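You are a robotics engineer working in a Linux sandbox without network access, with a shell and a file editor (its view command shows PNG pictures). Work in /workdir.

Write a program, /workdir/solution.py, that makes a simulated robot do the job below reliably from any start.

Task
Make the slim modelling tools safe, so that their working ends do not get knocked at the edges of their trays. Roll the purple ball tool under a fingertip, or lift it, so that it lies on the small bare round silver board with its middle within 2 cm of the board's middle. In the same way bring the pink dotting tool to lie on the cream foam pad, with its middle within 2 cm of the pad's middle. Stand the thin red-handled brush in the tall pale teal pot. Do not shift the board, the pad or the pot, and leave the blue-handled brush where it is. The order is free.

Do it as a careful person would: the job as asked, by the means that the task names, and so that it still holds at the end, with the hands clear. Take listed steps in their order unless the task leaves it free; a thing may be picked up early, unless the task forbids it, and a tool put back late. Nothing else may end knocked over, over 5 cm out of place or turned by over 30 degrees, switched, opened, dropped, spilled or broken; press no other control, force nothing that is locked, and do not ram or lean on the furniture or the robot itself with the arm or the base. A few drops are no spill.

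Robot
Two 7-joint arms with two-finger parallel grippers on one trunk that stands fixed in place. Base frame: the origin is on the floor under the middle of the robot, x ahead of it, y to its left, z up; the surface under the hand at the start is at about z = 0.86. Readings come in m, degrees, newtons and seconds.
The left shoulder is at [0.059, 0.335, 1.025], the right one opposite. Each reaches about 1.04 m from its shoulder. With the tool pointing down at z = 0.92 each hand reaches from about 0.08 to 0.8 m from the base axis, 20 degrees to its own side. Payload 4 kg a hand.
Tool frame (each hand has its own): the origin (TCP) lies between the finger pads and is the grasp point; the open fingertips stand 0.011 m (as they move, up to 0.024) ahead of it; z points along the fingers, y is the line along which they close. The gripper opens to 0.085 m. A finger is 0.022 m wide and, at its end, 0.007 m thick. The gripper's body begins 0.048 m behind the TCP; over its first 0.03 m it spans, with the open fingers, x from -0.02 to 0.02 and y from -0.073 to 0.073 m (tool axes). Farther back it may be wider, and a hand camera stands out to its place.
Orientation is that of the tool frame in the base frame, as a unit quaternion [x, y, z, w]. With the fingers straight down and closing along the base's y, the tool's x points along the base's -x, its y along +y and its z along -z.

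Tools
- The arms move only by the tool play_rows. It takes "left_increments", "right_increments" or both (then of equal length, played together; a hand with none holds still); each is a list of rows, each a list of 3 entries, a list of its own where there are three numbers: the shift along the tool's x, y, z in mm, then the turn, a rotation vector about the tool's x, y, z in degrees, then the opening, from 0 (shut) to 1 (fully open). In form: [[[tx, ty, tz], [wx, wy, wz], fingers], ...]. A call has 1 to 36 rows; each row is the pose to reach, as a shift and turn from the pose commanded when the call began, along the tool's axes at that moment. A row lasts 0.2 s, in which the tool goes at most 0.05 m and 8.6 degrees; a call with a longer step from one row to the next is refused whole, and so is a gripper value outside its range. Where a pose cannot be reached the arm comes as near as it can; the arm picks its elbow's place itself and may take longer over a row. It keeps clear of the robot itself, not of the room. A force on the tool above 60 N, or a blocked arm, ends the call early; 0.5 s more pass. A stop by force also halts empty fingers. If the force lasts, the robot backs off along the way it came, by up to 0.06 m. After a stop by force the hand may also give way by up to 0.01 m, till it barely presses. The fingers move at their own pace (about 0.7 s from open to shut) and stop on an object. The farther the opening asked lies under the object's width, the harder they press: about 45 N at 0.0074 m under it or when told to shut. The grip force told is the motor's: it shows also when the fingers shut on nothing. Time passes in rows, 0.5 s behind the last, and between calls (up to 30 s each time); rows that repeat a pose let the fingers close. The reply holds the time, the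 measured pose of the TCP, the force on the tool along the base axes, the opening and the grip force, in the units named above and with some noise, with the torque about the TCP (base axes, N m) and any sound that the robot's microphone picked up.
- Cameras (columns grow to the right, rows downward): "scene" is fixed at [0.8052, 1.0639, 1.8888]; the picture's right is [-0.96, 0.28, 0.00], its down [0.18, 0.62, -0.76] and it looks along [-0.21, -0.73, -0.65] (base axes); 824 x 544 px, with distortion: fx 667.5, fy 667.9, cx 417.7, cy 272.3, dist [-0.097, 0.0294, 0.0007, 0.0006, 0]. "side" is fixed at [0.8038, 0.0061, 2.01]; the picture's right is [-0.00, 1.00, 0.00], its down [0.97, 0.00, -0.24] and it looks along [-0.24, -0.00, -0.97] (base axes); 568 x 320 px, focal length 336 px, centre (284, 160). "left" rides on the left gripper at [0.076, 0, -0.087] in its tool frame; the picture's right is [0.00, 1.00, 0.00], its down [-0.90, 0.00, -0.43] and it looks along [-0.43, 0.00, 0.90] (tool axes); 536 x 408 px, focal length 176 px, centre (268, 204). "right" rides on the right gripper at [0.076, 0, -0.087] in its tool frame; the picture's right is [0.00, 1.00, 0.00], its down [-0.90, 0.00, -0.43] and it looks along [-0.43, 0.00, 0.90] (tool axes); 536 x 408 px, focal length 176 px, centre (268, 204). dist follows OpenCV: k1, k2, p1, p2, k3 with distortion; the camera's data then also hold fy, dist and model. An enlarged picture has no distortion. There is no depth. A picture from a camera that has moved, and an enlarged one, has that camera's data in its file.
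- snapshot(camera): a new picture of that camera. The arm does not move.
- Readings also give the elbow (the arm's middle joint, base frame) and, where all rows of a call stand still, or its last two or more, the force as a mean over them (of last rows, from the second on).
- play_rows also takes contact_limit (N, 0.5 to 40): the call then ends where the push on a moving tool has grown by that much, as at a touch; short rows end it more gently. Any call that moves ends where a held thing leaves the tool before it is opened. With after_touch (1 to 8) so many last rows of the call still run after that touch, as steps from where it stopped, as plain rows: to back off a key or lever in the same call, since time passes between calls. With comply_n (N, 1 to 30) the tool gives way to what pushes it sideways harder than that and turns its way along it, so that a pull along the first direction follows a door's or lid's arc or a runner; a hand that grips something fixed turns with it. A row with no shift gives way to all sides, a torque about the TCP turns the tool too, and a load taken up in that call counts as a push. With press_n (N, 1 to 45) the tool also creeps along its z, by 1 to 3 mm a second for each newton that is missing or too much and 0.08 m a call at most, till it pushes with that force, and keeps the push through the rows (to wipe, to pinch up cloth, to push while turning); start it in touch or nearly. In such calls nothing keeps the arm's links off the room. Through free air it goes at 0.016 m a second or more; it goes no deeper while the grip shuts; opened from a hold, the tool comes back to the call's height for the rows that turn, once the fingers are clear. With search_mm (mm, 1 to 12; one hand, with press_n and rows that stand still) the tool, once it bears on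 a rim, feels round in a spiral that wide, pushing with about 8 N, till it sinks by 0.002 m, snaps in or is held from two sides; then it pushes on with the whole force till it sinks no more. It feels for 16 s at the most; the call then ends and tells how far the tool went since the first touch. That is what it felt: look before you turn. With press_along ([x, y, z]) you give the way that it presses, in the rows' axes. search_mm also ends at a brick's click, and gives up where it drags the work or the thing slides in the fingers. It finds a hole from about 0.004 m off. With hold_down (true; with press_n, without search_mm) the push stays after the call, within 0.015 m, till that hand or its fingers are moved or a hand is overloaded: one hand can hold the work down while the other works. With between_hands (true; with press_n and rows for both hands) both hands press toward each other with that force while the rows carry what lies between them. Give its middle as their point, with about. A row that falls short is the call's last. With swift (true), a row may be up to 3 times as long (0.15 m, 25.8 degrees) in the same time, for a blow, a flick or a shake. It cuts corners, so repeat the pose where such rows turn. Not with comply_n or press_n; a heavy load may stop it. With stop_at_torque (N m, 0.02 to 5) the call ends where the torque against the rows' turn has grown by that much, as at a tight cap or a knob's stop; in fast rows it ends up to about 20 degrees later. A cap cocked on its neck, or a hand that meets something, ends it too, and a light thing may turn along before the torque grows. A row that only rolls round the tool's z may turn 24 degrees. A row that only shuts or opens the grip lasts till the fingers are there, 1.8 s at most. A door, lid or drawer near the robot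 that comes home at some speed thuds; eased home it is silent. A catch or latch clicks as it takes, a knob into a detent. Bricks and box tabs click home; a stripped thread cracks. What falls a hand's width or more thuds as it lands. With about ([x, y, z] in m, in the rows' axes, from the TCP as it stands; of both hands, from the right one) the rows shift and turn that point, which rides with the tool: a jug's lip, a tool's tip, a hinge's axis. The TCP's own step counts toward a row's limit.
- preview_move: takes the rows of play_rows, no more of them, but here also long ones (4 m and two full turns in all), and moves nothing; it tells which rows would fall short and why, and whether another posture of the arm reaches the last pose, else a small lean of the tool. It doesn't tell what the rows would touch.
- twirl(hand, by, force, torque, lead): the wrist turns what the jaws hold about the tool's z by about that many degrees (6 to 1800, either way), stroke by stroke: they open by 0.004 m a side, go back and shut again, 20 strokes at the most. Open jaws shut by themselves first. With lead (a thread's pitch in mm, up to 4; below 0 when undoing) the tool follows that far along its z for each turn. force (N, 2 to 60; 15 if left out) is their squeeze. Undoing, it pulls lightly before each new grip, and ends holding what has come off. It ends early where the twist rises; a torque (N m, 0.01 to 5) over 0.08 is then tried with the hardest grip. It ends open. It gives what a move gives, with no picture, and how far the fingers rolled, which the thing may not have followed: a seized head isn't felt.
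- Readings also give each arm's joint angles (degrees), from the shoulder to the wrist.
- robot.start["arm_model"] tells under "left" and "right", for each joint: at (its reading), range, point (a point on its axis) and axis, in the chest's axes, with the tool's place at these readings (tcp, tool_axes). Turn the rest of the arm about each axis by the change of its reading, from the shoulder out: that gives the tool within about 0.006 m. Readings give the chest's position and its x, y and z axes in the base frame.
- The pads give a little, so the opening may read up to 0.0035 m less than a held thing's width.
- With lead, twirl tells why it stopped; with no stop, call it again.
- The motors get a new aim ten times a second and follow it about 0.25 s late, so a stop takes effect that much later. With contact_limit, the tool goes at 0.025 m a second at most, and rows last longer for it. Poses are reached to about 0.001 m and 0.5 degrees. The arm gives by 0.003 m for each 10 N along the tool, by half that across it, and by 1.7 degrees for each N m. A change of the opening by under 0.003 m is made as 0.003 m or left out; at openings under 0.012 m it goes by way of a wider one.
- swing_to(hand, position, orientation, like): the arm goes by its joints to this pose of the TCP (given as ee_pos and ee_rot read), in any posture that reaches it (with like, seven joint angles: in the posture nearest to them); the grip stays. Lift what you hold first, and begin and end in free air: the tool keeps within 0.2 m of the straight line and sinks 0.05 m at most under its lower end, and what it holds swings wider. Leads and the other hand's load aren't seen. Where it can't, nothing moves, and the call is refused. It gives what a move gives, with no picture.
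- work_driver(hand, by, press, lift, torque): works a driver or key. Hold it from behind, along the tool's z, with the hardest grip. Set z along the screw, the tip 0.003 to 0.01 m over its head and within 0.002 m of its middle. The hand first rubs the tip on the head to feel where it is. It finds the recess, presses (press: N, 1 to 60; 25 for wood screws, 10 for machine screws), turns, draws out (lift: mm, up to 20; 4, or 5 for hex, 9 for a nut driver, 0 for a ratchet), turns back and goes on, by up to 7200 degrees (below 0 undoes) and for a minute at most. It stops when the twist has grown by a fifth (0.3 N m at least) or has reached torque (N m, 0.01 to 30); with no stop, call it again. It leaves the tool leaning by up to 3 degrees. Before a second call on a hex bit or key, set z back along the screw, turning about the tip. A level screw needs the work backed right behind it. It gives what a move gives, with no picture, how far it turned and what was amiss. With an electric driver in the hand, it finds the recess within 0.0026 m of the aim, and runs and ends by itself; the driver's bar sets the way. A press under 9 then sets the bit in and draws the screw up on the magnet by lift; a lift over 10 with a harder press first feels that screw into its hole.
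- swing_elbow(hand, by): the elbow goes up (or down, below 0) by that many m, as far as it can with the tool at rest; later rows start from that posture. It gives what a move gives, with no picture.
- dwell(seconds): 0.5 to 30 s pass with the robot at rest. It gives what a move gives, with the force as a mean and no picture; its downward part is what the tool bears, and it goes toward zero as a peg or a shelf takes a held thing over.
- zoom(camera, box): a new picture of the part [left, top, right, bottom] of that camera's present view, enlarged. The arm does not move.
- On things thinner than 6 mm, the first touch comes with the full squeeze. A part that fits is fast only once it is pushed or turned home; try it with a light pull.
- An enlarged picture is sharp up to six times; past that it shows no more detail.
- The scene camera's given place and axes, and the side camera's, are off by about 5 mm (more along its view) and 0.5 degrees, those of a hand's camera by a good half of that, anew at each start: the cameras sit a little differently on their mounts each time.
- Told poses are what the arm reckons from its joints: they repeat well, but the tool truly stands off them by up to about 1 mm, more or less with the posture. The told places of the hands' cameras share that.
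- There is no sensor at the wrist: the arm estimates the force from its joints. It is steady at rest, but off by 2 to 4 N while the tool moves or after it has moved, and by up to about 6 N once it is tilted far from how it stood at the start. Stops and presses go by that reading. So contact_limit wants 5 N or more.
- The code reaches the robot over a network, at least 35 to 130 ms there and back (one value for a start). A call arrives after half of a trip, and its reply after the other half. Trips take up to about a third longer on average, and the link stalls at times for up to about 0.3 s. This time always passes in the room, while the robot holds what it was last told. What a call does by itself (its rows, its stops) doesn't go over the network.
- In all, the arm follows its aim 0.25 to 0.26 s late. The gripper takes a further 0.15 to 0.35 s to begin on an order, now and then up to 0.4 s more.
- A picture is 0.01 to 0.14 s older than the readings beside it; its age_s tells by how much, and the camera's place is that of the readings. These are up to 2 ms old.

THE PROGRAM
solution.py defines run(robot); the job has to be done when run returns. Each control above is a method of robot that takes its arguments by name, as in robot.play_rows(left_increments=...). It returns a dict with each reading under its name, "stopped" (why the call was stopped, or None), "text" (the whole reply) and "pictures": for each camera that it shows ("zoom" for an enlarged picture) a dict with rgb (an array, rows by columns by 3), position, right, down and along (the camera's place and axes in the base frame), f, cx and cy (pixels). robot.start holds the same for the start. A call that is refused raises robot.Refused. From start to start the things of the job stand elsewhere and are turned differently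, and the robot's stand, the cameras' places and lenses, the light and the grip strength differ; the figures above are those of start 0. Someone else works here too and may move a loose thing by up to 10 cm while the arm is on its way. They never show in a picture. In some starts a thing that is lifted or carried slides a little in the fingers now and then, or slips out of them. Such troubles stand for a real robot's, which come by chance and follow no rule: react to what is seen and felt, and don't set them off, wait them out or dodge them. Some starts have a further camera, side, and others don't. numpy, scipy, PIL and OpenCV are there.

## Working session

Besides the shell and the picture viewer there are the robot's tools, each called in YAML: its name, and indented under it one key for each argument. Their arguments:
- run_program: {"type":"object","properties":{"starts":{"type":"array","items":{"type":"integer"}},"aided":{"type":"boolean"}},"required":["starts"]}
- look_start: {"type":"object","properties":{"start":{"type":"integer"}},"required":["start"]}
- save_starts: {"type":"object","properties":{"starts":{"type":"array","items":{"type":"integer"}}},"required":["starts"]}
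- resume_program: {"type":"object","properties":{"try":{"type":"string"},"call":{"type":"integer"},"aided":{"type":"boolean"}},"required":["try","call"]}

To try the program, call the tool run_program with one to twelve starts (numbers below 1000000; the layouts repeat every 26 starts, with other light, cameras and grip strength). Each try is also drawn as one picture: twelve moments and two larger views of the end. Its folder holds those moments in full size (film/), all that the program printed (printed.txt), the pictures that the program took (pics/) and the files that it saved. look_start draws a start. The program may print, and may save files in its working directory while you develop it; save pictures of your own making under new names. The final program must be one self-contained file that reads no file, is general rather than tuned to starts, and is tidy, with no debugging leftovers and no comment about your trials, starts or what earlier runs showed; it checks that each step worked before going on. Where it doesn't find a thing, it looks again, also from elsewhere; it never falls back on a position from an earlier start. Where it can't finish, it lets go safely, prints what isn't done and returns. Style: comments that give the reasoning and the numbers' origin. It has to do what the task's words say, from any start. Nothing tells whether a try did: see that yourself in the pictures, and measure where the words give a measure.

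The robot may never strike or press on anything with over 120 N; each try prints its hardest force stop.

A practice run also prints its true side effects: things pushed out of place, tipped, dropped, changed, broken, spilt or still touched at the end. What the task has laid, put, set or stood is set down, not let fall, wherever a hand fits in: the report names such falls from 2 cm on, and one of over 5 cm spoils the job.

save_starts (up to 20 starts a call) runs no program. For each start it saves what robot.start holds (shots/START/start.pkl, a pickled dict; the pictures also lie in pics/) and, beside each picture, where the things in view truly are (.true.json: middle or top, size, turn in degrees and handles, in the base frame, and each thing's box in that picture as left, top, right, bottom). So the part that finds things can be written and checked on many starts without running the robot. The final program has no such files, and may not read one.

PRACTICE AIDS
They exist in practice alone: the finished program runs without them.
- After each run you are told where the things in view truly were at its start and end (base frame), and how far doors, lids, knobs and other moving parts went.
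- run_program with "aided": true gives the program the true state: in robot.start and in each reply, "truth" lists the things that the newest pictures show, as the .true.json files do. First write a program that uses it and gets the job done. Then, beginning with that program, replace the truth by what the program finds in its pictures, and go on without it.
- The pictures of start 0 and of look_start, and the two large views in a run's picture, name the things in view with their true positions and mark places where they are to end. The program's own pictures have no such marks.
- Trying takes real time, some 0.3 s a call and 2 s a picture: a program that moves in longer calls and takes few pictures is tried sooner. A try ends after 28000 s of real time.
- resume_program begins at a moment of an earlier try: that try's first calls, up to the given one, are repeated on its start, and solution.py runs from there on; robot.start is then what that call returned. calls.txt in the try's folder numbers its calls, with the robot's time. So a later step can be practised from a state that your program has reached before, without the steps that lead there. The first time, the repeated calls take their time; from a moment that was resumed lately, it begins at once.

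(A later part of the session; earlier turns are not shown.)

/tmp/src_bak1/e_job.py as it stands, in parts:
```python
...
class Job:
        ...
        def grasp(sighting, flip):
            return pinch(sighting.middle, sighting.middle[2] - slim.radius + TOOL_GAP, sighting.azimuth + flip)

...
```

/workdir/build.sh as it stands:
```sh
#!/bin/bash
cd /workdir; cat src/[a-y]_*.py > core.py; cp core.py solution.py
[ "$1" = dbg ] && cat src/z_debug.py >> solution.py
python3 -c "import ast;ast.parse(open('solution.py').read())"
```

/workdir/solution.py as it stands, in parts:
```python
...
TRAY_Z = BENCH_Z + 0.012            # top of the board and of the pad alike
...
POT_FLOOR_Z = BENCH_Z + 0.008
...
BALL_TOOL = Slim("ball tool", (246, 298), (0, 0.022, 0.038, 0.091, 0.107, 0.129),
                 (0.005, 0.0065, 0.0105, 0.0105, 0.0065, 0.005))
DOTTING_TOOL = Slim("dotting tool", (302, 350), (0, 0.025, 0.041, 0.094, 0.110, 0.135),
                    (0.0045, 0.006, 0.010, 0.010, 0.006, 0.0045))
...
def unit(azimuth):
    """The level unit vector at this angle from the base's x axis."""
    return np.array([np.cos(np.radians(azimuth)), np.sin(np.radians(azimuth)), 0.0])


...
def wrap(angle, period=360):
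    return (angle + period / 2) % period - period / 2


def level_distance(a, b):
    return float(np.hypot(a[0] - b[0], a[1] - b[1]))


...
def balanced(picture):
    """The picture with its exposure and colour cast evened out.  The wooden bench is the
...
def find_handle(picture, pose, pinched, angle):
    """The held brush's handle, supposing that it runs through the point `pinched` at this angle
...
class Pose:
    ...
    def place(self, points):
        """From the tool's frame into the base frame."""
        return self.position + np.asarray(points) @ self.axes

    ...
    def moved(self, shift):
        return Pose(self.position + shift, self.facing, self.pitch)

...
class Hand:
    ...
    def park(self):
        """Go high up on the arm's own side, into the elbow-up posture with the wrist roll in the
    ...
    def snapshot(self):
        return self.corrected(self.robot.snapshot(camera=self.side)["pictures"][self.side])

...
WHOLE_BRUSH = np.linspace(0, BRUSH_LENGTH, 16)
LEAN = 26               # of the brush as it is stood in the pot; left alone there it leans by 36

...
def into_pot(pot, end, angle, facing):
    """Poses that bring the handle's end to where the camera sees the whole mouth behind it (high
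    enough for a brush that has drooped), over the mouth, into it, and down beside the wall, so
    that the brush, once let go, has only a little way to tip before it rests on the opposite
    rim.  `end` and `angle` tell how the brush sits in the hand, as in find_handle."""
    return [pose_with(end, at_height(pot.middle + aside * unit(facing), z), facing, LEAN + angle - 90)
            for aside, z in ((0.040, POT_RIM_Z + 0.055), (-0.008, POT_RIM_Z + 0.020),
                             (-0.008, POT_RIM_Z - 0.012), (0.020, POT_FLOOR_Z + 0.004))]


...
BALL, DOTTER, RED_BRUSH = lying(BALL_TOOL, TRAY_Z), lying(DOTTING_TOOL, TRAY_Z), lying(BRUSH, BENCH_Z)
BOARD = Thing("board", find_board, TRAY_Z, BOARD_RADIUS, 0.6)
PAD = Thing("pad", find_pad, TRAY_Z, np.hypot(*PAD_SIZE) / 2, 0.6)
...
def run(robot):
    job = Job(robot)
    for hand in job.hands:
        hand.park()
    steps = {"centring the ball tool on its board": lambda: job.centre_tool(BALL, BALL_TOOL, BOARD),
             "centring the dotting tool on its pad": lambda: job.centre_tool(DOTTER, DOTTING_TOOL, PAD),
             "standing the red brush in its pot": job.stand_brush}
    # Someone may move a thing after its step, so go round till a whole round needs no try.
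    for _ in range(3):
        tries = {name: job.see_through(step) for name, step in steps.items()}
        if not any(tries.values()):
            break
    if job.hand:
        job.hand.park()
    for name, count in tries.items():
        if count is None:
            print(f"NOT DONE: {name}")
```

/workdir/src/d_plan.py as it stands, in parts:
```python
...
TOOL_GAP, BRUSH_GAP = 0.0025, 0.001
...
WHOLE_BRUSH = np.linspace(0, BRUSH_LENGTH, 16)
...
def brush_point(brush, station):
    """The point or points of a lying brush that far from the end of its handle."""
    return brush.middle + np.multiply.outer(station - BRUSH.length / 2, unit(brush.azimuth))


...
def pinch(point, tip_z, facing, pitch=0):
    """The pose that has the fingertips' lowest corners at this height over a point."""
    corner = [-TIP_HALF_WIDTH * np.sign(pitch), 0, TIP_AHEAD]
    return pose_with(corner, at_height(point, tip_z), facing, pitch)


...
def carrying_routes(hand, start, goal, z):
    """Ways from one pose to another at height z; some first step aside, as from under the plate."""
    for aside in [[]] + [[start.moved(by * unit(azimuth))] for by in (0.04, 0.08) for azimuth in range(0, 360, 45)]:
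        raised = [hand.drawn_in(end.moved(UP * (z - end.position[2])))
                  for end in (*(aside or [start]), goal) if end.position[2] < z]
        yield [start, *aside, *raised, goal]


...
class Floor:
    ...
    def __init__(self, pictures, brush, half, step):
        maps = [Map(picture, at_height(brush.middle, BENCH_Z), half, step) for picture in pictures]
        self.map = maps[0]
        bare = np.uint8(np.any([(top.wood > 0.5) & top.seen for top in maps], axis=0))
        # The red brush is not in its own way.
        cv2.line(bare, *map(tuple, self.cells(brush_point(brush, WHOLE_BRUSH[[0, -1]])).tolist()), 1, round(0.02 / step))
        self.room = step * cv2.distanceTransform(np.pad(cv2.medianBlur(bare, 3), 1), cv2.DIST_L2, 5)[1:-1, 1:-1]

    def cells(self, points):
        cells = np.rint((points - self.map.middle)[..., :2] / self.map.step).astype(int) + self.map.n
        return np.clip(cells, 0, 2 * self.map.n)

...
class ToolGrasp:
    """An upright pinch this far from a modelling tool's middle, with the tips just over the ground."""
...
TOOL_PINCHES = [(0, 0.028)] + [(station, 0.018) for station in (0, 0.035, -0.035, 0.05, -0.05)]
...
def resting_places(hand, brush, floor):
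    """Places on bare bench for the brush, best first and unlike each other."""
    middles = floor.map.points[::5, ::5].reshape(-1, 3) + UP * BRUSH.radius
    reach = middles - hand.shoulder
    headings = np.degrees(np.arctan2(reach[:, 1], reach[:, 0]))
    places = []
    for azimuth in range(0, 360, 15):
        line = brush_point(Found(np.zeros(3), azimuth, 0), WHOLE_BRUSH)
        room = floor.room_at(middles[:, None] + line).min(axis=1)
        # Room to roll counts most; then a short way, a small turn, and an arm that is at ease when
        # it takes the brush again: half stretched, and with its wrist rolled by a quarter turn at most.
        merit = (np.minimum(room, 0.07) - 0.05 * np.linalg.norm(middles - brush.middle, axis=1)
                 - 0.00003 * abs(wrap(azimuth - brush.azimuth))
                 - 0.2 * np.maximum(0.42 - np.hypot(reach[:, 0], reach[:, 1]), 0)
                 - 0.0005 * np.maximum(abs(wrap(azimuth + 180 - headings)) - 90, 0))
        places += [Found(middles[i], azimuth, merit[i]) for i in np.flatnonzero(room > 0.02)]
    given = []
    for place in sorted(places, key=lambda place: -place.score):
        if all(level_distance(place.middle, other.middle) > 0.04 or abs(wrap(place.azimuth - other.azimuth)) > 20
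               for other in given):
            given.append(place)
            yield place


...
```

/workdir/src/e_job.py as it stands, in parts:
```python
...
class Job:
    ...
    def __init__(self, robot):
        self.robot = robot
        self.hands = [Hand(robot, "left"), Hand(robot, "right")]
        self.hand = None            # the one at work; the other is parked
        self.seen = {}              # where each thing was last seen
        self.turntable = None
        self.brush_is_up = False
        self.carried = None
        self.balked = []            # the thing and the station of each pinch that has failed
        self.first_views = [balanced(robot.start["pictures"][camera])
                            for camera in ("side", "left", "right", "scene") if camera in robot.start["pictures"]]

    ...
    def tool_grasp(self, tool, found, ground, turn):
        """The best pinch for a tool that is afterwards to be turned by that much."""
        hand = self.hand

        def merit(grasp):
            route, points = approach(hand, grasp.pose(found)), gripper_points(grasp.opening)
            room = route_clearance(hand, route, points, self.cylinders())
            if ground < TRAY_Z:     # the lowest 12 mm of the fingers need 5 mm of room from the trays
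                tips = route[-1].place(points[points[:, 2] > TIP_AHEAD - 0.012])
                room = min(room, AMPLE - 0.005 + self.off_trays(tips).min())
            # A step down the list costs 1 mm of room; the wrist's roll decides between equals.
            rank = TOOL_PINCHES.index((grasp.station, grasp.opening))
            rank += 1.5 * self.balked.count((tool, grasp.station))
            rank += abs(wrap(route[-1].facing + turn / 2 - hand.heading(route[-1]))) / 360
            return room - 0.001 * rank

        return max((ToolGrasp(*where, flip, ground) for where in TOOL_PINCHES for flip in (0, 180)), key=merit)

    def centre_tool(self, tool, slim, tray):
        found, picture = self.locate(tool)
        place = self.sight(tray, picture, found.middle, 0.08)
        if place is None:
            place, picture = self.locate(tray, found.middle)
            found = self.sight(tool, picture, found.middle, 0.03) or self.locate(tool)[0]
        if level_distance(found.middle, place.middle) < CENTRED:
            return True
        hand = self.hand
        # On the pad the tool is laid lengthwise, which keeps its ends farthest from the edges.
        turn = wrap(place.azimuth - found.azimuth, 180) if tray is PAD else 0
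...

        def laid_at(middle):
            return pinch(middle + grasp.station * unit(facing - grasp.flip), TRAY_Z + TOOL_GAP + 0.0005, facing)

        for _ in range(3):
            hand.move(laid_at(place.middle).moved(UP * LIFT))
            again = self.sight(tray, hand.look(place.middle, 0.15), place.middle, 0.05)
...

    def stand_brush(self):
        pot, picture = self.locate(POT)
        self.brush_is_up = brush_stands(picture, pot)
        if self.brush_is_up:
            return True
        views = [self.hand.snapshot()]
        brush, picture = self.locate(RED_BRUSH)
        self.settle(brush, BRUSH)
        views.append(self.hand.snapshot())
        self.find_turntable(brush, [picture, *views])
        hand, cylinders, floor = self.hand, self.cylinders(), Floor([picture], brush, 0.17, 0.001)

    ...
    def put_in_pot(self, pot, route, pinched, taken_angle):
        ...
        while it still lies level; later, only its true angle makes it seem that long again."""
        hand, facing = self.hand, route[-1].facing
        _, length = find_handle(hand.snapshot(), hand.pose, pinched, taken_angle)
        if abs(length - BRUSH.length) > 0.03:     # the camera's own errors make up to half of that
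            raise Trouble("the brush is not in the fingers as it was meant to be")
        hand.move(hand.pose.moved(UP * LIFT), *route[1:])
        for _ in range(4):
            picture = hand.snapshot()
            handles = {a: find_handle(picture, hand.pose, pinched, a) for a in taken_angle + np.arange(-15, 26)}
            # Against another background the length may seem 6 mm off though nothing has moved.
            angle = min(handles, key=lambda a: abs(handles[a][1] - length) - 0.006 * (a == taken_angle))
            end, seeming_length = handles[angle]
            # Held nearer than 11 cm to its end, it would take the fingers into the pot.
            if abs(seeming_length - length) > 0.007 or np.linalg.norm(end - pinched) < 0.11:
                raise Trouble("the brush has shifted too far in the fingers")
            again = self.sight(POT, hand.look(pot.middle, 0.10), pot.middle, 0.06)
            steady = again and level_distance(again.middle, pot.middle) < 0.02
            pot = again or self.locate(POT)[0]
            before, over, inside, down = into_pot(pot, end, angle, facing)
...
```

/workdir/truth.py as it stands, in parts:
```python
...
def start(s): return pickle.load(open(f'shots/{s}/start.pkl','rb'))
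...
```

```bash
cd /workdir && python3 - <<'E'
def rep(p, a, b):
    s=open(p).read(); assert s.count(a)==1,(p,a,s.count(a)); open(p,'w').write(s.replace(a,b))
p='src/d_plan.py'
rep(p,'''    for aside in [[]] + [[start.moved(by * unit(azimuth))] for by in (0.04, 0.08) for azimuth in range(0, 360, 45)]:
''','''    steps = [[start.moved(by * unit(azimuth))] for by in (0.04, 0.08) for azimuth in range(0, 360, 45)]
    for aside in [[], *steps]:
''')
rep(p,'''        cv2.line(bare, *map(tuple, self.cells(brush_point(brush, WHOLE_BRUSH[[0, -1]])).tolist()), 1, round(0.02 / step))
        self.room = step * cv2.distanceTransform(np.pad(cv2.medianBlur(bare, 3), 1), cv2.DIST_L2, 5)[1:-1, 1:-1]
''','''        ends = self.cells(brush_point(brush, WHOLE_BRUSH[[0, -1]]))
        cv2.line(bare, *map(tuple, ends.tolist()), 1, round(0.02 / step))
        framed = np.pad(cv2.medianBlur(bare, 3), 1)
        self.room = step * cv2.distanceTransform(framed, cv2.DIST_L2, 5)[1:-1, 1:-1]
''')
rep(p,'''        if all(level_distance(place.middle, other.middle) > 0.04 or abs(wrap(place.azimuth - other.azimuth)) > 20
               for other in given):''','''        if all(level_distance(place.middle, other.middle) > 0.04
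               or abs(wrap(place.azimuth - other.azimuth)) > 20 for other in given):''')
p='src/e_job.py'
rep(p,'''        self.first_views = [balanced(robot.start["pictures"][camera])
                            for camera in ("side", "left", "right", "scene") if camera in robot.start["pictures"]]''',
'''        pictures = robot.start["pictures"]
        self.first_views = [balanced(pictures[camera])
                            for camera in ("side", "left", "right", "scene") if camera in pictures]''')
rep(p,'''        return max((ToolGrasp(*where, flip, ground) for where in TOOL_PINCHES for flip in (0, 180)), key=merit)
''','''        return max((ToolGrasp(*how, flip, ground) for how in TOOL_PINCHES for flip in (0, 180)), key=merit)
''')
rep(p,'''        def laid_at(middle):
            return pinch(middle + grasp.station * unit(facing - grasp.flip), TRAY_Z + TOOL_GAP + 0.0005, facing)
''','''        def laid_at(middle):
            """Half a millimetre higher than it was taken, so as not to press it into the tray."""
            point = middle + grasp.station * unit(facing - grasp.flip)
            return pinch(point, TRAY_Z + TOOL_GAP + 0.0005, facing)
''')
rep(p,'''            handles = {a: find_handle(picture, hand.pose, pinched, a) for a in taken_angle + np.arange(-15, 26)}
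''','''            handles = {a: find_handle(picture, hand.pose, pinched, a)
                       for a in taken_angle + np.arange(-15, 26)}
''')
rep(p,'''    def centre_tool(self, tool, slim, tray):
''','''    def centre_tool(self, tool, slim, tray):
        """Lift a tool and lay it on the middle of its tray."""
''')
rep(p,'''    def stand_brush(self):
''','''    def stand_brush(self):
        """Stand the brush in the pot if there is room for the grasp that this needs.  Else fetch
        it to a free place on the bench, from where the next try can do so."""
''')
E
./build.sh; awk 'length>110{print FILENAME":"FNR": "length}' solution.py; python3 - <<'E'
import ast,re
src=open('/workdir/solution.py').read(); t=ast.parse(src)
names=[n.name for n in ast.walk(t) if isinstance(n,(ast.FunctionDef,ast.ClassDef))]+[x.id for n in t.body if isinstance(n,ast.Assign) for x in ast.walk(n) if isinstance(x,ast.Name) and isinstance(x.ctx,ast.Store)]+[a.asname or a.name for n in t.body if isinstance(n,(ast.Import,ast.ImportFrom)) for a in n.names]
print('unused',[n for n in set(names) if len(re.findall(r'\b'+n+r'\b',src))<2])
E
python3 -c "import solution"; wc -l solution.py; cp solution.py /tmp/sol_v1.py
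```

```text
unused ['run']
1226 solution.py
```

run_program:
  starts: [104,105,106,107,108,109,110,111,112,113,114,115]

```text
start 104: the program ran to its end; ended at 215 s after 119 calls; force stops 0; side effects: none; picture: runs/018_start104/film.png
truly, at the start (base frame, m): ball tool middle [0.529, 0.396, 0.877], turned -40.0 degrees; small cake board middle [0.504, 0.365, 0.866], turned -40.0 degrees; dotting tool middle [0.505, 0.03, 0.877], turned -90.0 degrees; cream drying pad top [0.55, 0.03, 0.872], turned -90.0 degrees; dusting brush middle [0.79, -0.195, 0.865], turned 1.0 degrees; brush pot top [0.456, -0.37, 0.868], turned -10.0 degrees; drying pad middle [0.55, 0.03, 0.866], turned -90.0 degrees; brush pot middle [0.456, -0.37, 0.908], turned -10.0 degrees; sugar blossom middle [0.745, 0.285, 0.877], turned -90.0 degrees; sugar blossom middle [0.748, 0.318, 0.877], turned -67.0 degrees; sugar blossom middle [0.746, 0.351, 0.877], turned -44.0 degrees; sugar roof panel middle [0.81, -0.06, 0.865], turned -90.0 degrees
truly, at the end (base frame, m): ball tool middle [0.503, 0.366, 0.877], turned -40.0 degrees; small cake board middle [0.504, 0.365, 0.866], turned -40.0 degrees; dotting tool middle [0.551, 0.028, 0.877], turned -90.0 degrees; cream drying pad top [0.55, 0.03, 0.872], turned -90.0 degrees; dusting brush middle [0.463, -0.402, 0.962], turned -75.0 degrees; brush pot top [0.456, -0.37, 0.868], turned -10.0 degrees; brush pot middle [0.456, -0.37, 0.908], turned -10.0 degrees; display cake middle [0.805, -0.435, 0.992], turned -90.0 degrees; display board middle [0.805, -0.435, 0.937], turned -90.0 degrees; sugar blossom middle [0.746, 0.351, 0.877], turned -44.0 degrees; gum paste sheet middle [0.74, 0.56, 0.872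]; turntable plate middle [0.805, -0.435, 0.925], turned to -0.0 degrees (shut 0.0, open 360.0); sponge middle [0.71, -0.64, 0.876]; sugar blossom middle [0.748, 0.318, 0.877], turned -67.0 degrees; sugar blossom middle [0.745, 0.285, 0.877], turned -90.0 degrees
truly, parts that move: turntable plate turns from 0 (shut) to 360 (open) degrees: -0 at the start, -0 to -0 on the way, -0 at the end
trying again, as it slipped out of the fingers

start 105: the program ran to its end; ended at 230 s after 122 calls; force stops 0; side effects: none; picture: runs/018_start105/film.png
truly, at the start (base frame, m): ball tool middle [0.476, 0.209, 0.877], turned -64.0 degrees; small cake board middle [0.44, 0.191, 0.866], turned -64.0 degrees; dotting tool middle [0.403, -0.045, 0.877], turned -90.0 degrees; cream drying pad top [0.45, -0.07, 0.872], turned -90.0 degrees; dusting brush middle [0.696, -0.365, 0.865], turned -180.0 degrees; brush pot top [0.489, -0.441, 0.868], turned -39.0 degrees; drying pad middle [0.45, -0.07, 0.866], turned -90.0 degrees; brush pot middle [0.489, -0.441, 0.908], turned -39.0 degrees; sugar roof panel middle [0.71, -0.16, 0.865], turned -90.0 degrees; glue brush middle [0.685, -0.335, 0.865], turned -2.0 degrees; sugar blossom middle [0.645, 0.185, 0.877], turned -90.0 degrees; sugar blossom middle [0.648, 0.218, 0.877], turned -67.0 degrees; sugar blossom middle [0.646, 0.251, 0.877], turned -44.0 degrees; sugar roof panel middle [0.72, -0.07, 0.865], turned -90.0 degrees; display cake middle [0.705, -0.535, 0.992], turned -90.0 degrees
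truly, at the end (base frame, m): ball tool middle [0.44, 0.19, 0.877], turned -64.0 degrees; small cake board middle [0.44, 0.191, 0.866], turned -64.0 degrees; dotting tool middle [0.448, -0.074, 0.877], turned -90.0 degrees; cream drying pad top [0.45, -0.07, 0.872], turned -90.0 degrees; dusting brush middle [0.48, -0.472, 0.963], turned -104.0 degrees; brush pot top [0.489, -0.441, 0.868], turned -39.0 degrees; brush pot middle [0.489, -0.441, 0.908], turned -39.0 degrees; display cake middle [0.705, -0.535, 0.992], turned -90.0 degrees; gum paste sheet middle [0.64, 0.46, 0.872]; display board middle [0.705, -0.535, 0.937], turned -90.0 degrees; turntable plate middle [0.705, -0.535, 0.925], turned to -0.0 degrees (shut 0.0, open 360.0); rolling board middle [0.645, 0.515, 0.865], turned -88.0 degrees; gum paste ball middle [0.65, 0.58, 0.884]; cake turntable middle [0.705, -0.535, 0.888], turned -90.0 degrees; sugar blossom middle [0.646, 0.251, 0.877], turned -44.0 degrees; dried paste offcut middle [0.591, 0.674, 0.862], turned -55.0 degrees
truly, parts that move: kitchen scale tare button slides from 0 (shut) to 2 (open) mm: -0 at the start, -0 to -0 on the way, -0 at the end; turntable plate turns from 0 (shut) to 360 (open) degrees: -0 at the start, -0 to -0 on the way, -0 at the end

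start 106: the program ran to its end; ended at 183 s after 94 calls; force stops 0; side effects: none; picture: runs/018_start106/film.png
truly, at the start (base frame, m): ball tool middle [0.6, 0.297, 0.877], turned -27.0 degrees; small cake board middle [0.582, 0.261, 0.866], turned -27.0 degrees; dotting tool middle [0.571, -0.049, 0.877], turned -90.0 degrees; cream drying pad top [0.6, -0.02, 0.872], turned -90.0 degrees; dusting brush middle [0.625, -0.349, 0.865], turned -95.0 degrees; brush pot top [0.527, -0.309, 0.868], turned -27.0 degrees; brush pot middle [0.527, -0.309, 0.908], turned -27.0 degrees; drying pad middle [0.6, -0.02, 0.866], turned -90.0 degrees; sugar blossom middle [0.795, 0.235, 0.877], turned -90.0 degrees; sugar blossom middle [0.798, 0.268, 0.877], turned -67.0 degrees
truly, at the end (base frame, m): ball tool middle [0.579, 0.264, 0.877], turned -27.0 degrees; small cake board middle [0.582, 0.261, 0.866], turned -27.0 degrees; dotting tool middle [0.601, -0.021, 0.877], turned -90.0 degrees; cream drying pad top [0.6, -0.02, 0.872], turned -90.0 degrees; dusting brush middle [0.538, -0.339, 0.963], turned -68.0 degrees; brush pot top [0.527, -0.309, 0.868], turned -27.0 degrees; brush pot middle [0.527, -0.309, 0.908], turned -27.0 degrees; display cake middle [0.855, -0.485, 0.992], turned -90.0 degrees
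truly, parts that move: turntable plate turns from 0 (shut) to 360 (open) degrees: -0 at the start, -0 to -0 on the way, -0 at the end

start 107: the program ran to its end; ended at 231 s after 120 calls; force stops 0; side effects: none; picture: runs/018_start107/film.png
truly, at the start (base frame, m): ball tool middle [0.543, 0.152, 0.877], turned 180.0 degrees; small cake board middle [0.542, 0.192, 0.866], turned 180.0 degrees; dotting tool middle [0.502, -0.099, 0.877], turned -90.0 degrees; cream drying pad top [0.5, -0.07, 0.872], turned -90.0 degrees; dusting brush middle [0.74, -0.295, 0.865], turned 1.0 degrees; brush pot top [0.494, -0.439, 0.868], turned -20.0 degrees; brush pot middle [0.494, -0.439, 0.908], turned -20.0 degrees; drying pad middle [0.5, -0.07, 0.866], turned -90.0 degrees; sugar blossom middle [0.695, 0.185, 0.877], turned -90.0 degrees; sugar blossom middle [0.698, 0.218, 0.877], turned -67.0 degrees; sugar blossom middle [0.696, 0.251, 0.877], turned -44.0 degrees; drying pad middle [0.735, 0.245, 0.869], turned -94.0 degrees; sugar bird middle [0.757, 0.193, 0.877], turned -82.0 degrees; glue brush middle [0.735, -0.335, 0.865], turned -2.0 degrees; display cake middle [0.755, -0.535, 0.992], turned -90.0 degrees; sugar disc middle [0.76, 0.247, 0.876], turned -90.0 degrees
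truly, at the end (base frame, m): ball tool middle [0.544, 0.192, 0.877], turned 180.0 degrees; small cake board middle [0.542, 0.192, 0.866], turned 180.0 degrees; dotting tool middle [0.497, -0.07, 0.877], turned -90.0 degrees; cream drying pad top [0.5, -0.07, 0.872], turned -90.0 degrees; dusting brush middle [0.511, -0.412, 0.962], turned 57.0 degrees; brush pot top [0.494, -0.439, 0.868], turned -20.0 degrees; brush pot middle [0.494, -0.439, 0.908], turned -20.0 degrees; display cake middle [0.755, -0.535, 0.992], turned -90.0 degrees; gum paste sheet middle [0.69, 0.46, 0.872]; rolling board middle [0.695, 0.515, 0.865], turned -89.0 degrees; display board middle [0.755, -0.535, 0.937], turned -90.0 degrees; gum paste ball middle [0.7, 0.58, 0.884]; turntable plate middle [0.755, -0.535, 0.925], turned to -0.0 degrees (shut 0.0, open 360.0); dried paste offcut middle [0.641, 0.674, 0.862], turned -55.0 degrees; sugar blossom middle [0.696, 0.251, 0.877], turned -44.0 degrees; cake turntable middle [0.755, -0.535, 0.888], turned -90.0 degrees
truly, parts that move: turntable plate turns from 0 (shut) to 360 (open) degrees: -0 at the start, -0 to -0 on the way, -0 at the end

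start 108: the program ran to its end; ended at 237 s after 120 calls; force stops 0; side effects: none; picture: runs/018_start108/film.png
truly, at the start (base frame, m): ball tool middle [0.512, 0.347, 0.877], turned -103.0 degrees; small cake board middle [0.473, 0.355, 0.866], turned -103.0 degrees; dotting tool middle [0.454, 0.053, 0.877], turned -90.0 degrees; cream drying pad top [0.45, 0.08, 0.872], turned -90.0 degrees; dusting brush middle [0.631, -0.245, 0.865], turned -1.0 degrees; brush pot top [0.316, -0.135, 0.868], turned 63.0 degrees; brush pot middle [0.316, -0.135, 0.908], turned 63.0 degrees; drying pad middle [0.45, 0.08, 0.866], turned -90.0 degrees; sugar blossom middle [0.645, 0.335, 0.877], turned -90.0 degrees; glue brush middle [0.685, -0.185, 0.865], turned -2.0 degrees; sugar roof panel middle [0.71, -0.01, 0.865], turned -90.0 degrees; sugar blossom middle [0.648, 0.368, 0.877], turned -67.0 degrees; sugar blossom middle [0.646, 0.401, 0.877], turned -44.0 degrees; sugar roof panel middle [0.72, 0.08, 0.865], turned -90.0 degrees; sugar perch middle [0.652, 0.445, 0.88], turned -90.0 degrees; sugar bird middle [0.707, 0.343, 0.877], turned -82.0 degrees
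truly, at the end (base frame, m): ball tool middle [0.474, 0.357, 0.877], turned -102.0 degrees; small cake board middle [0.473, 0.355, 0.866], turned -103.0 degrees; dotting tool middle [0.451, 0.079, 0.877], turned -90.0 degrees; cream drying pad top [0.45, 0.08, 0.872], turned -90.0 degrees; dusting brush middle [0.303, -0.105, 0.963], turned 108.0 degrees; brush pot top [0.316, -0.135, 0.868], turned 63.0 degrees; display cake middle [0.705, -0.385, 0.992], turned -90.0 degrees; sugar perch middle [0.652, 0.445, 0.88], turned -90.0 degrees; display board middle [0.705, -0.385, 0.937], turned -90.0 degrees; sugar blossom middle [0.646, 0.401, 0.877], turned -44.0 degrees; sponge middle [0.61, -0.59, 0.876]; turntable plate middle [0.705, -0.385, 0.925], turned to -0.0 degrees (shut 0.0, open 360.0); sugar blossom middle [0.648, 0.368, 0.877], turned -67.0 degrees; sugar blossom middle [0.645, 0.335, 0.877], turned -90.0 degrees; drying pad middle [0.685, 0.395, 0.869], turned -94.0 degrees; gum paste sheet middle [0.64, 0.61, 0.872]
truly, parts that move: turntable plate turns from 0 (shut) to 360 (open) degrees: -0 at the start, -0 to -0 on the way, -0 at the end

start 109: the program ran to its end; ended at 180 s after 94 calls; force stops 0; side effects: none; picture: runs/018_start109/film.png
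truly, at the start (base frame, m): ball tool middle [0.555, 0.235, 0.877], turned 10.0 degrees; small cake board middle [0.563, 0.196, 0.866], turned 10.0 degrees; dotting tool middle [0.506, -0.045, 0.877], turned -90.0 degrees; cream drying pad top [0.55, -0.02, 0.872], turned -90.0 degrees; dusting brush middle [0.763, -0.243, 0.865], turned -177.0 degrees; brush pot top [0.406, -0.282, 0.868], turned 23.0 degrees; brush pot middle [0.406, -0.282, 0.908], turned 23.0 degrees; drying pad middle [0.55, -0.02, 0.866], turned -90.0 degrees; sugar blossom middle [0.745, 0.235, 0.877], turned -90.0 degrees; sugar blossom middle [0.748, 0.268, 0.877], turned -67.0 degrees; sugar bird middle [0.807, 0.243, 0.877], turned -82.0 degrees; drying pad middle [0.785, 0.295, 0.869], turned -94.0 degrees
truly, at the end (base frame, m): ball tool middle [0.561, 0.196, 0.877], turned 9.0 degrees; small cake board middle [0.563, 0.196, 0.866], turned 10.0 degrees; dotting tool middle [0.549, -0.022, 0.877], turned -90.0 degrees; cream drying pad top [0.55, -0.02, 0.872], turned -90.0 degrees; dusting brush middle [0.4, -0.251, 0.962], turned 100.0 degrees; brush pot top [0.406, -0.282, 0.868], turned 23.0 degrees; brush pot middle [0.406, -0.282, 0.908], turned 23.0 degrees; display cake middle [0.805, -0.485, 0.992], turned -90.0 degrees; gum paste sheet middle [0.74, 0.51, 0.872]; display board middle [0.805, -0.485, 0.937], turned -90.0 degrees; turntable plate middle [0.805, -0.485, 0.925], turned to -0.0 degrees (shut 0.0, open 360.0); rolling board middle [0.745, 0.565, 0.865], turned -89.0 degrees
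truly, parts that move: turntable plate turns from 0 (shut) to 360 (open) degrees: -0 at the start, -0 to -0 on the way, -0 at the end

start 110: the program ran to its end; ended at 234 s after 118 calls; force stops 0; side effects: none; picture: runs/018_start110/film.png
truly, at the start (base frame, m): ball tool middle [0.495, 0.197, 0.877], turned -162.0 degrees; small cake board middle [0.481, 0.235, 0.866], turned -162.0 degrees; dotting tool middle [0.428, 0.015, 0.877], turned -90.0 degrees; cream drying pad top [0.45, 0.03, 0.872], turned -90.0 degrees; dusting brush middle [0.69, -0.195, 0.865], turned 1.0 degrees; brush pot top [0.324, -0.309, 0.868], turned -128.0 degrees; brush pot middle [0.324, -0.309, 0.908], turned -128.0 degrees; drying pad middle [0.45, 0.03, 0.866], turned -90.0 degrees
truly, at the end (base frame, m): ball tool middle [0.483, 0.234, 0.877], turned -162.0 degrees; small cake board middle [0.481, 0.235, 0.866], turned -162.0 degrees; dotting tool middle [0.45, 0.029, 0.877], turned -90.0 degrees; cream drying pad top [0.45, 0.03, 0.872], turned -90.0 degrees; dusting brush middle [0.337, -0.338, 0.963], turned -63.0 degrees; brush pot top [0.324, -0.309, 0.868], turned -128.0 degrees; display cake middle [0.705, -0.435, 0.992], turned -90.0 degrees; brush pot middle [0.324, -0.309, 0.908], turned -128.0 degrees; display board middle [0.705, -0.435, 0.937], turned -90.0 degrees; turntable plate middle [0.705, -0.435, 0.925], turned to -0.0 degrees (shut 0.0, open 360.0); sugar perch middle [0.652, 0.395, 0.88], turned -90.0 degrees; sugar blossom middle [0.646, 0.351, 0.877], turned -44.0 degrees; gum paste sheet middle [0.64, 0.56, 0.872]; sugar blossom middle [0.648, 0.318, 0.877], turned -67.0 degrees; sponge middle [0.61,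 -0.64, 0.876]; sugar blossom middle [0.645, 0.285, 0.877], turned -90.0 degrees
truly, parts that move: turntable plate turns from 0 (shut) to 360 (open) degrees: -0 at the start, -0 to -0 on the way, -0 at the end

start 111: the program ran to its end; ended at 240 s after 120 calls; force stops 0; side effects: none; picture: runs/018_start111/film.png
truly, at the start (base frame, m): ball tool middle [0.448, 0.2, 0.877], turned 39.0 degrees; small cake board middle [0.474, 0.17, 0.866], turned 39.0 degrees; dotting tool middle [0.425, -0.035, 0.877], turned -90.0 degrees; cream drying pad top [0.45, -0.07, 0.872], turned -90.0 degrees; dusting brush middle [0.552, -0.469, 0.865], turned -84.0 degrees; brush pot top [0.408, -0.299, 0.868], turned -20.0 degrees; brush pot middle [0.408, -0.299, 0.908], turned -20.0 degrees; sugar blossom middle [0.645, 0.185, 0.877], turned -90.0 degrees; drying pad middle [0.45, -0.07, 0.866], turned -90.0 degrees; sugar blossom middle [0.648, 0.218, 0.877], turned -67.0 degrees; sugar bird middle [0.707, 0.193, 0.877], turned -82.0 degrees; glue brush middle [0.685, -0.335, 0.865], turned -2.0 degrees; sugar blossom middle [0.646, 0.251, 0.877], turned -44.0 degrees; sugar roof panel middle [0.72, -0.07, 0.865], turned -90.0 degrees; drying pad middle [0.685, 0.245, 0.869], turned -94.0 degrees; display cake middle [0.705, -0.535, 0.992], turned -90.0 degrees
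truly, at the end (base frame, m): ball tool middle [0.472, 0.168, 0.877], turned 38.0 degrees; small cake board middle [0.474, 0.17, 0.866], turned 39.0 degrees; dotting tool middle [0.45, -0.071, 0.877], turned -90.0 degrees; cream drying pad top [0.45, -0.07, 0.872], turned -90.0 degrees; dusting brush middle [0.418, -0.33, 0.962], turned -68.0 degrees; brush pot top [0.408, -0.299, 0.868], turned -20.0 degrees; brush pot middle [0.408, -0.299, 0.908], turned -20.0 degrees; display cake middle [0.705, -0.535, 0.992], turned -90.0 degrees; gum paste sheet middle [0.64, 0.46, 0.872]; display board middle [0.705, -0.535, 0.937], turned -90.0 degrees; turntable plate middle [0.705, -0.535, 0.925], turned to -0.0 degrees (shut 0.0, open 360.0); rolling board middle [0.645, 0.515, 0.865], turned -89.0 degrees; gum paste ball middle [0.65, 0.58, 0.884]; sugar perch middle [0.652, 0.295, 0.88], turned -90.0 degrees; cake turntable middle [0.705, -0.535, 0.888], turned -90.0 degrees; dried paste offcut middle [0.591, 0.674, 0.862], turned -55.0 degrees
truly, parts that move: turntable plate turns from 0 (shut) to 360 (open) degrees: -0 at the start, -0 to -0 on the way, -0 at the end

start 112: the program ran to its end; ended at 237 s after 119 calls; force stops 0; side effects: none; picture: runs/018_start112/film.png
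truly, at the start (base frame, m): ball tool middle [0.553, 0.174, 0.877], turned 23.0 degrees; small cake board middle [0.569, 0.138, 0.866], turned 23.0 degrees; dotting tool middle [0.523, -0.046, 0.877], turned -90.0 degrees; cream drying pad top [0.55, -0.07, 0.872], turned -90.0 degrees; dusting brush middle [0.79, -0.295, 0.865], turned 1.0 degrees; brush pot top [0.532, -0.396, 0.868], turned -168.0 degrees; brush pot middle [0.532, -0.396, 0.908], turned -168.0 degrees; drying pad middle [0.55, -0.07, 0.866], turned -90.0 degrees; sugar blossom middle [0.745, 0.185, 0.877], turned -90.0 degrees; sugar blossom middle [0.748, 0.218, 0.877], turned -67.0 degrees; glue brush middle [0.785, -0.335, 0.865], turned -2.0 degrees; sugar blossom middle [0.746, 0.251, 0.877], turned -44.0 degrees; display cake middle [0.805, -0.535, 0.992], turned -90.0 degrees; sugar roof panel middle [0.81, -0.16, 0.865], turned -90.0 degrees; sugar perch middle [0.752, 0.295, 0.88], turned -90.0 degrees; sugar bird middle [0.807, 0.193, 0.877], turned -82.0 degrees
truly, at the end (base frame, m): ball tool middle [0.566, 0.137, 0.877], turned 23.0 degrees; small cake board middle [0.569, 0.138, 0.866], turned 23.0 degrees; dotting tool middle [0.549, -0.072, 0.877], turned -90.0 degrees; cream drying pad top [0.55, -0.07, 0.872], turned -90.0 degrees; dusting brush middle [0.539, -0.427, 0.963], turned -76.0 degrees; brush pot top [0.532, -0.396, 0.868], turned -168.0 degrees; brush pot middle [0.532, -0.396, 0.908], turned -168.0 degrees; display cake middle [0.805, -0.535, 0.992], turned -90.0 degrees; gum paste sheet middle [0.74, 0.46, 0.872]; rolling board middle [0.745, 0.515, 0.865], turned -89.0 degrees; gum paste ball middle [0.75, 0.58, 0.884]; display board middle [0.805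, -0.535, 0.937], turned -90.0 degrees; turntable plate middle [0.805, -0.535, 0.925], turned to -0.0 degrees (shut 0.0, open 360.0); sugar perch middle [0.752, 0.295, 0.88], turned -90.0 degrees; dried paste offcut middle [0.691, 0.674, 0.862], turned -55.0 degrees
truly, parts that move: turntable plate turns from 0 (shut) to 360 (open) degrees: -0 at the start, -0 to -0 on the way, -0 at the end

start 113: the program ran to its end; ended at 222 s after 119 calls; force stops 0; side effects: none; picture: runs/018_start113/film.png
truly, at the start (base frame, m): ball tool middle [0.53, 0.28, 0.877], turned -39.0 degrees; small cake board middle [0.506, 0.248, 0.866], turned -39.0 degrees; dotting tool middle [0.454, -0.005, 0.877], turned -90.0 degrees; cream drying pad top [0.5, 0.03, 0.872], turned -90.0 degrees; dusting brush middle [0.74, -0.195, 0.865], turned 1.0 degrees; brush pot top [0.368, -0.248, 0.868], turned -97.0 degrees; drying pad middle [0.5, 0.03, 0.866], turned -90.0 degrees; brush pot middle [0.368, -0.248, 0.908], turned -97.0 degrees; sugar bird middle [0.757, 0.293, 0.877], turned -82.0 degrees; drying pad middle [0.735, 0.345, 0.869], turned -94.0 degrees; sugar disc middle [0.76, 0.347, 0.876], turned -90.0 degrees; sugar roof panel middle [0.77, 0.03, 0.865], turned -90.0 degrees
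truly, at the end (base frame, m): ball tool middle [0.507, 0.25, 0.877], turned -39.0 degrees; small cake board middle [0.506, 0.248, 0.866], turned -39.0 degrees; dotting tool middle [0.502, 0.027, 0.877], turned -91.0 degrees; cream drying pad top [0.5, 0.03, 0.872], turned -90.0 degrees; dusting brush middle [0.386, -0.274, 0.963], turned -52.0 degrees; brush pot top [0.368, -0.248, 0.868], turned -97.0 degrees; brush pot middle [0.368, -0.248, 0.908], turned -97.0 degrees; display cake middle [0.755, -0.435, 0.992], turned -90.0 degrees; display board middle [0.755, -0.435, 0.937], turned -90.0 degrees; turntable plate middle [0.755, -0.435, 0.925], turned to -0.0 degrees (shut 0.0, open 360.0); gum paste sheet middle [0.69, 0.56, 0.872]; sponge middle [0.66, -0.64, 0.876]; rolling board middle [0.695, 0.615, 0.865], turned -89.0 degrees; cake turntable middle [0.755, -0.435, 0.888], turned -90.0 degrees; drying pad middle [0.735, 0.345, 0.869], turned -94.0 degrees; sugar heart middle [0.762, 0.4, 0.876], turned -102.0 degrees
truly, parts that move: turntable plate turns from 0 (shut) to 360 (open) degrees: -0 at the start, -0 to -0 on the way, -0 at the end

start 114: the program ran to its end; ended at 226 s after 119 calls; force stops 0; side effects: none; picture: runs/018_start114/film.png
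truly, at the start (base frame, m): ball tool middle [0.486, 0.16, 0.877], turned -64.0 degrees; small cake board middle [0.45, 0.142, 0.866], turned -64.0 degrees; dotting tool middle [0.451, -0.1, 0.877], turned -90.0 degrees; cream drying pad top [0.5, -0.12, 0.872], turned -90.0 degrees; dusting brush middle [0.74, -0.345, 0.865], turned 1.0 degrees; brush pot top [0.524, -0.404, 0.868], turned -155.0 degrees; brush pot middle [0.524, -0.404, 0.908], turned -155.0 degrees; sugar blossom middle [0.695, 0.135, 0.877], turned -90.0 degrees; drying pad middle [0.5, -0.12, 0.866], turned -90.0 degrees; sugar blossom middle [0.698, 0.168, 0.877], turned -67.0 degrees; sugar bird middle [0.757, 0.143, 0.877], turned -82.0 degrees; drying pad middle [0.735, 0.195, 0.869], turned -94.0 degrees; sugar disc middle [0.76, 0.197, 0.876], turned -90.0 degrees; sugar roof panel middle [0.77, -0.12, 0.865], turned -90.0 degrees; glue brush middle [0.735, -0.385, 0.865], turned -2.0 degrees; display cake middle [0.755, -0.585, 0.992], turned -90.0 degrees
truly, at the end (base frame, m): ball tool middle [0.452, 0.145, 0.877], turned -64.0 degrees; small cake board middle [0.45, 0.142, 0.866], turned -64.0 degrees; dotting tool middle [0.5, -0.119, 0.877], turned -90.0 degrees; cream drying pad top [0.5, -0.12, 0.872], turned -90.0 degrees; dusting brush middle [0.531, -0.435, 0.962], turned -78.0 degrees; brush pot top [0.524, -0.404, 0.868], turned -155.0 degrees; brush pot middle [0.524, -0.404, 0.908], turned -155.0 degrees; display cake middle [0.755, -0.585, 0.992], turned -90.0 degrees; gum paste sheet middle [0.69, 0.41, 0.872]; gum paste ball middle [0.7, 0.53, 0.884]; rolling board middle [0.695, 0.465, 0.865], turned -89.0 degrees; dried paste offcut middle [0.641, 0.624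, 0.862], turned -55.0 degrees; display board middle [0.755, -0.585, 0.937], turned -90.0 degrees; turntable plate middle [0.755, -0.585, 0.925], turned to -0.0 degrees (shut 0.0, open 360.0); glue brush middle [0.735, -0.385, 0.865], turned -2.0 degrees; drying pad middle [0.5, -0.12, 0.866], turned -90.0 degrees
truly, parts that move: turntable plate turns from 0 (shut) to 360 (open) degrees: -0 at the start, -0 to -0 on the way, -0 at the end

start 115: the program ran to its end; ended at 226 s after 119 calls; force stops 0; side effects: none; picture: runs/018_start115/film.png
truly, at the start (base frame, m): ball tool middle [0.506, 0.392, 0.877], turned -4.0 degrees; small cake board middle [0.504, 0.352, 0.866], turned -4.0 degrees; dotting tool middle [0.478, 0.013, 0.877], turned -90.0 degrees; cream drying pad top [0.5, -0.02, 0.872], turned -90.0 degrees; dusting brush middle [0.689, -0.34, 0.865], turned 2.0 degrees; brush pot top [0.559, -0.42, 0.868], turned -154.0 degrees; drying pad middle [0.5, -0.02, 0.866], turned -90.0 degrees; brush pot middle [0.559, -0.42, 0.908], turned -154.0 degrees; sugar roof panel middle [0.76, -0.11, 0.865], turned -90.0 degrees; glue brush middle [0.735, -0.285, 0.865], turned -2.0 degrees; sugar roof panel middle [0.77, -0.02, 0.865], turned -90.0 degrees
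truly, at the end (base frame, m): ball tool middle [0.505, 0.351, 0.877], turned -4.0 degrees; small cake board middle [0.504, 0.352, 0.866], turned -4.0 degrees; dotting tool middle [0.502, -0.022, 0.877], turned -91.0 degrees; cream drying pad top [0.5, -0.02, 0.872], turned -90.0 degrees; dusting brush middle [0.576, -0.393, 0.963], turned 60.0 degrees; brush pot top [0.559, -0.42, 0.868], turned -154.0 degrees; brush pot middle [0.559, -0.42, 0.908], turned -154.0 degrees; display cake middle [0.755, -0.485, 0.992], turned -90.0 degrees; gum paste sheet middle [0.69, 0.51, 0.872]; display board middle [0.755, -0.485, 0.937], turned -90.0 degrees; turntable plate middle [0.755, -0.485, 0.925], turned to -0.0 degrees (shut 0.0, open 360.0); rolling board middle [0.695, 0.565, 0.865], turned -89.0 degrees; gum paste ball middle [0.7, 0.63, 0.884]; cake turntable middle [0.755, -0.485, 0.888], turned -90.0 degrees; sponge middle [0.66, -0.69, 0.876]; sugar heart middle [0.762, 0.35, 0.876], turned -102.0 degrees
truly, parts that move: turntable plate turns from 0 (shut) to 360 (open) degrees: -0 at the start, -0 to -0 on the way, -0 at the end
```

View /workdir/runs/018_start104/film.png

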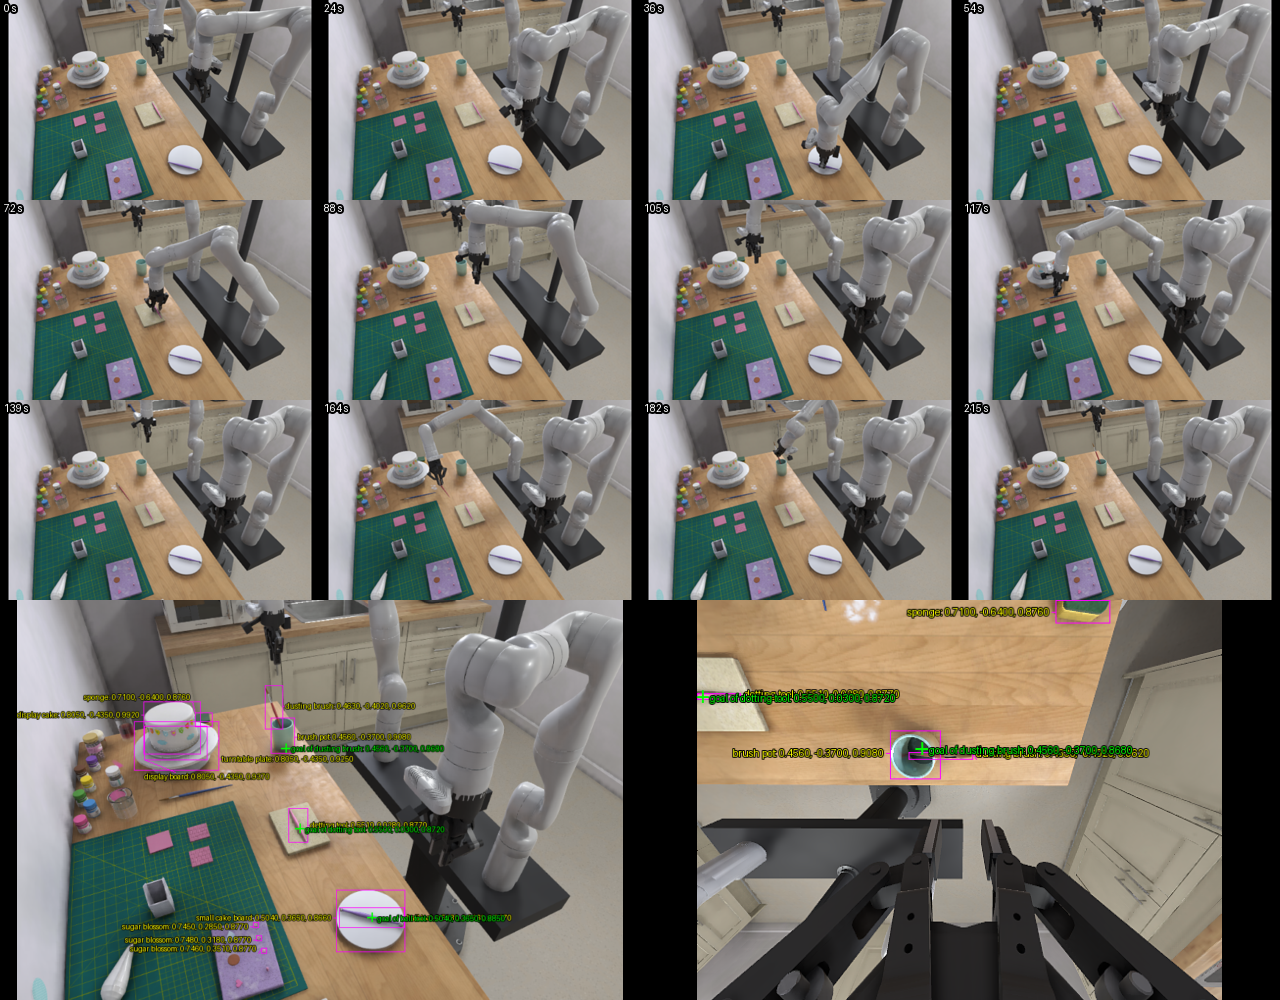

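```bash
cd /workdir && sed -n '56,100p' runs/018_start104/calls.txt | cut -c1-130; ls runs/018_start104/film
```

```text
56 111.7 s preview_move
57 113.5 s play_rows
58 115.0 s play_rows
59 117.3 s play_rows
60 117.4 s zoom
61 119.1 s play_rows
62 123.1 s play_rows
63 124.6 s play_rows
64 126.0 s play_rows
65 127.3 s play_rows
66 128.6 s play_rows
67 132.3 s play_rows
68 134.4 s play_rows
69 134.5 s preview_move
70 138.8 s play_rows
71 138.9 s zoom
72 139.4 s snapshot
73 139.4 s preview_move
74 141.8 s play_rows
75 141.8 s zoom
76 143.2 s preview_move
77 144.8 s play_rows
78 144.8 s zoom
79 146.5 s snapshot
80 147.0 s preview_move
81 148.8 s play_rows
82 153.1 s play_rows
83 155.5 s play_rows
84 155.5 s zoom
85 157.2 s play_rows
86 161.1 s play_rows
87 162.7 s play_rows
88 162.7 s snapshot
89 164.1 s play_rows
90 167.0 s play_rows
91 170.4 s play_rows
92 170.5 s snapshot
93 171.0 s zoom
94 172.8 s play_rows
95 176.0 s play_rows
96 182.1 s play_rows
97 182.2 s zoom
98 183.9 s play_rows
99 185.2 s play_rows
100 187.2 s play_rows
00_0s.png
01_24s.png
02_36s.png
03_54s.png
04_72s.png
05_88s.png
06_105s.png
07_117s.png
08_139s.png
09_164s.png
10_182s.png
11_215s.png
```

```bash
cd /workdir && ./build.sh dbg && python3 - <<'E'
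s=open('solution.py').read()
s=s.replace("LEAN = 26 ","LEAN = 17 ").replace("(0.020, POT_FLOOR_Z + 0.004)","(0.002, POT_FLOOR_Z + 0.002)")
s=s.replace('''    steps = {"centring the ball tool on its board": lambda: job.centre_tool(BALL, BALL_TOOL, BOARD),
             "centring the dotting tool on its pad": lambda: job.centre_tool(DOTTER, DOTTING_TOOL, PAD),
             "standing''','''    steps = {"standing''').replace('''    if job.hand:
        job.hand.park()
''','''    robot.dwell(seconds=30); robot.snapshot(camera=job.hand.side)
''')
open('solution.py','w').write(s)
E
```

```text
(no output)
```

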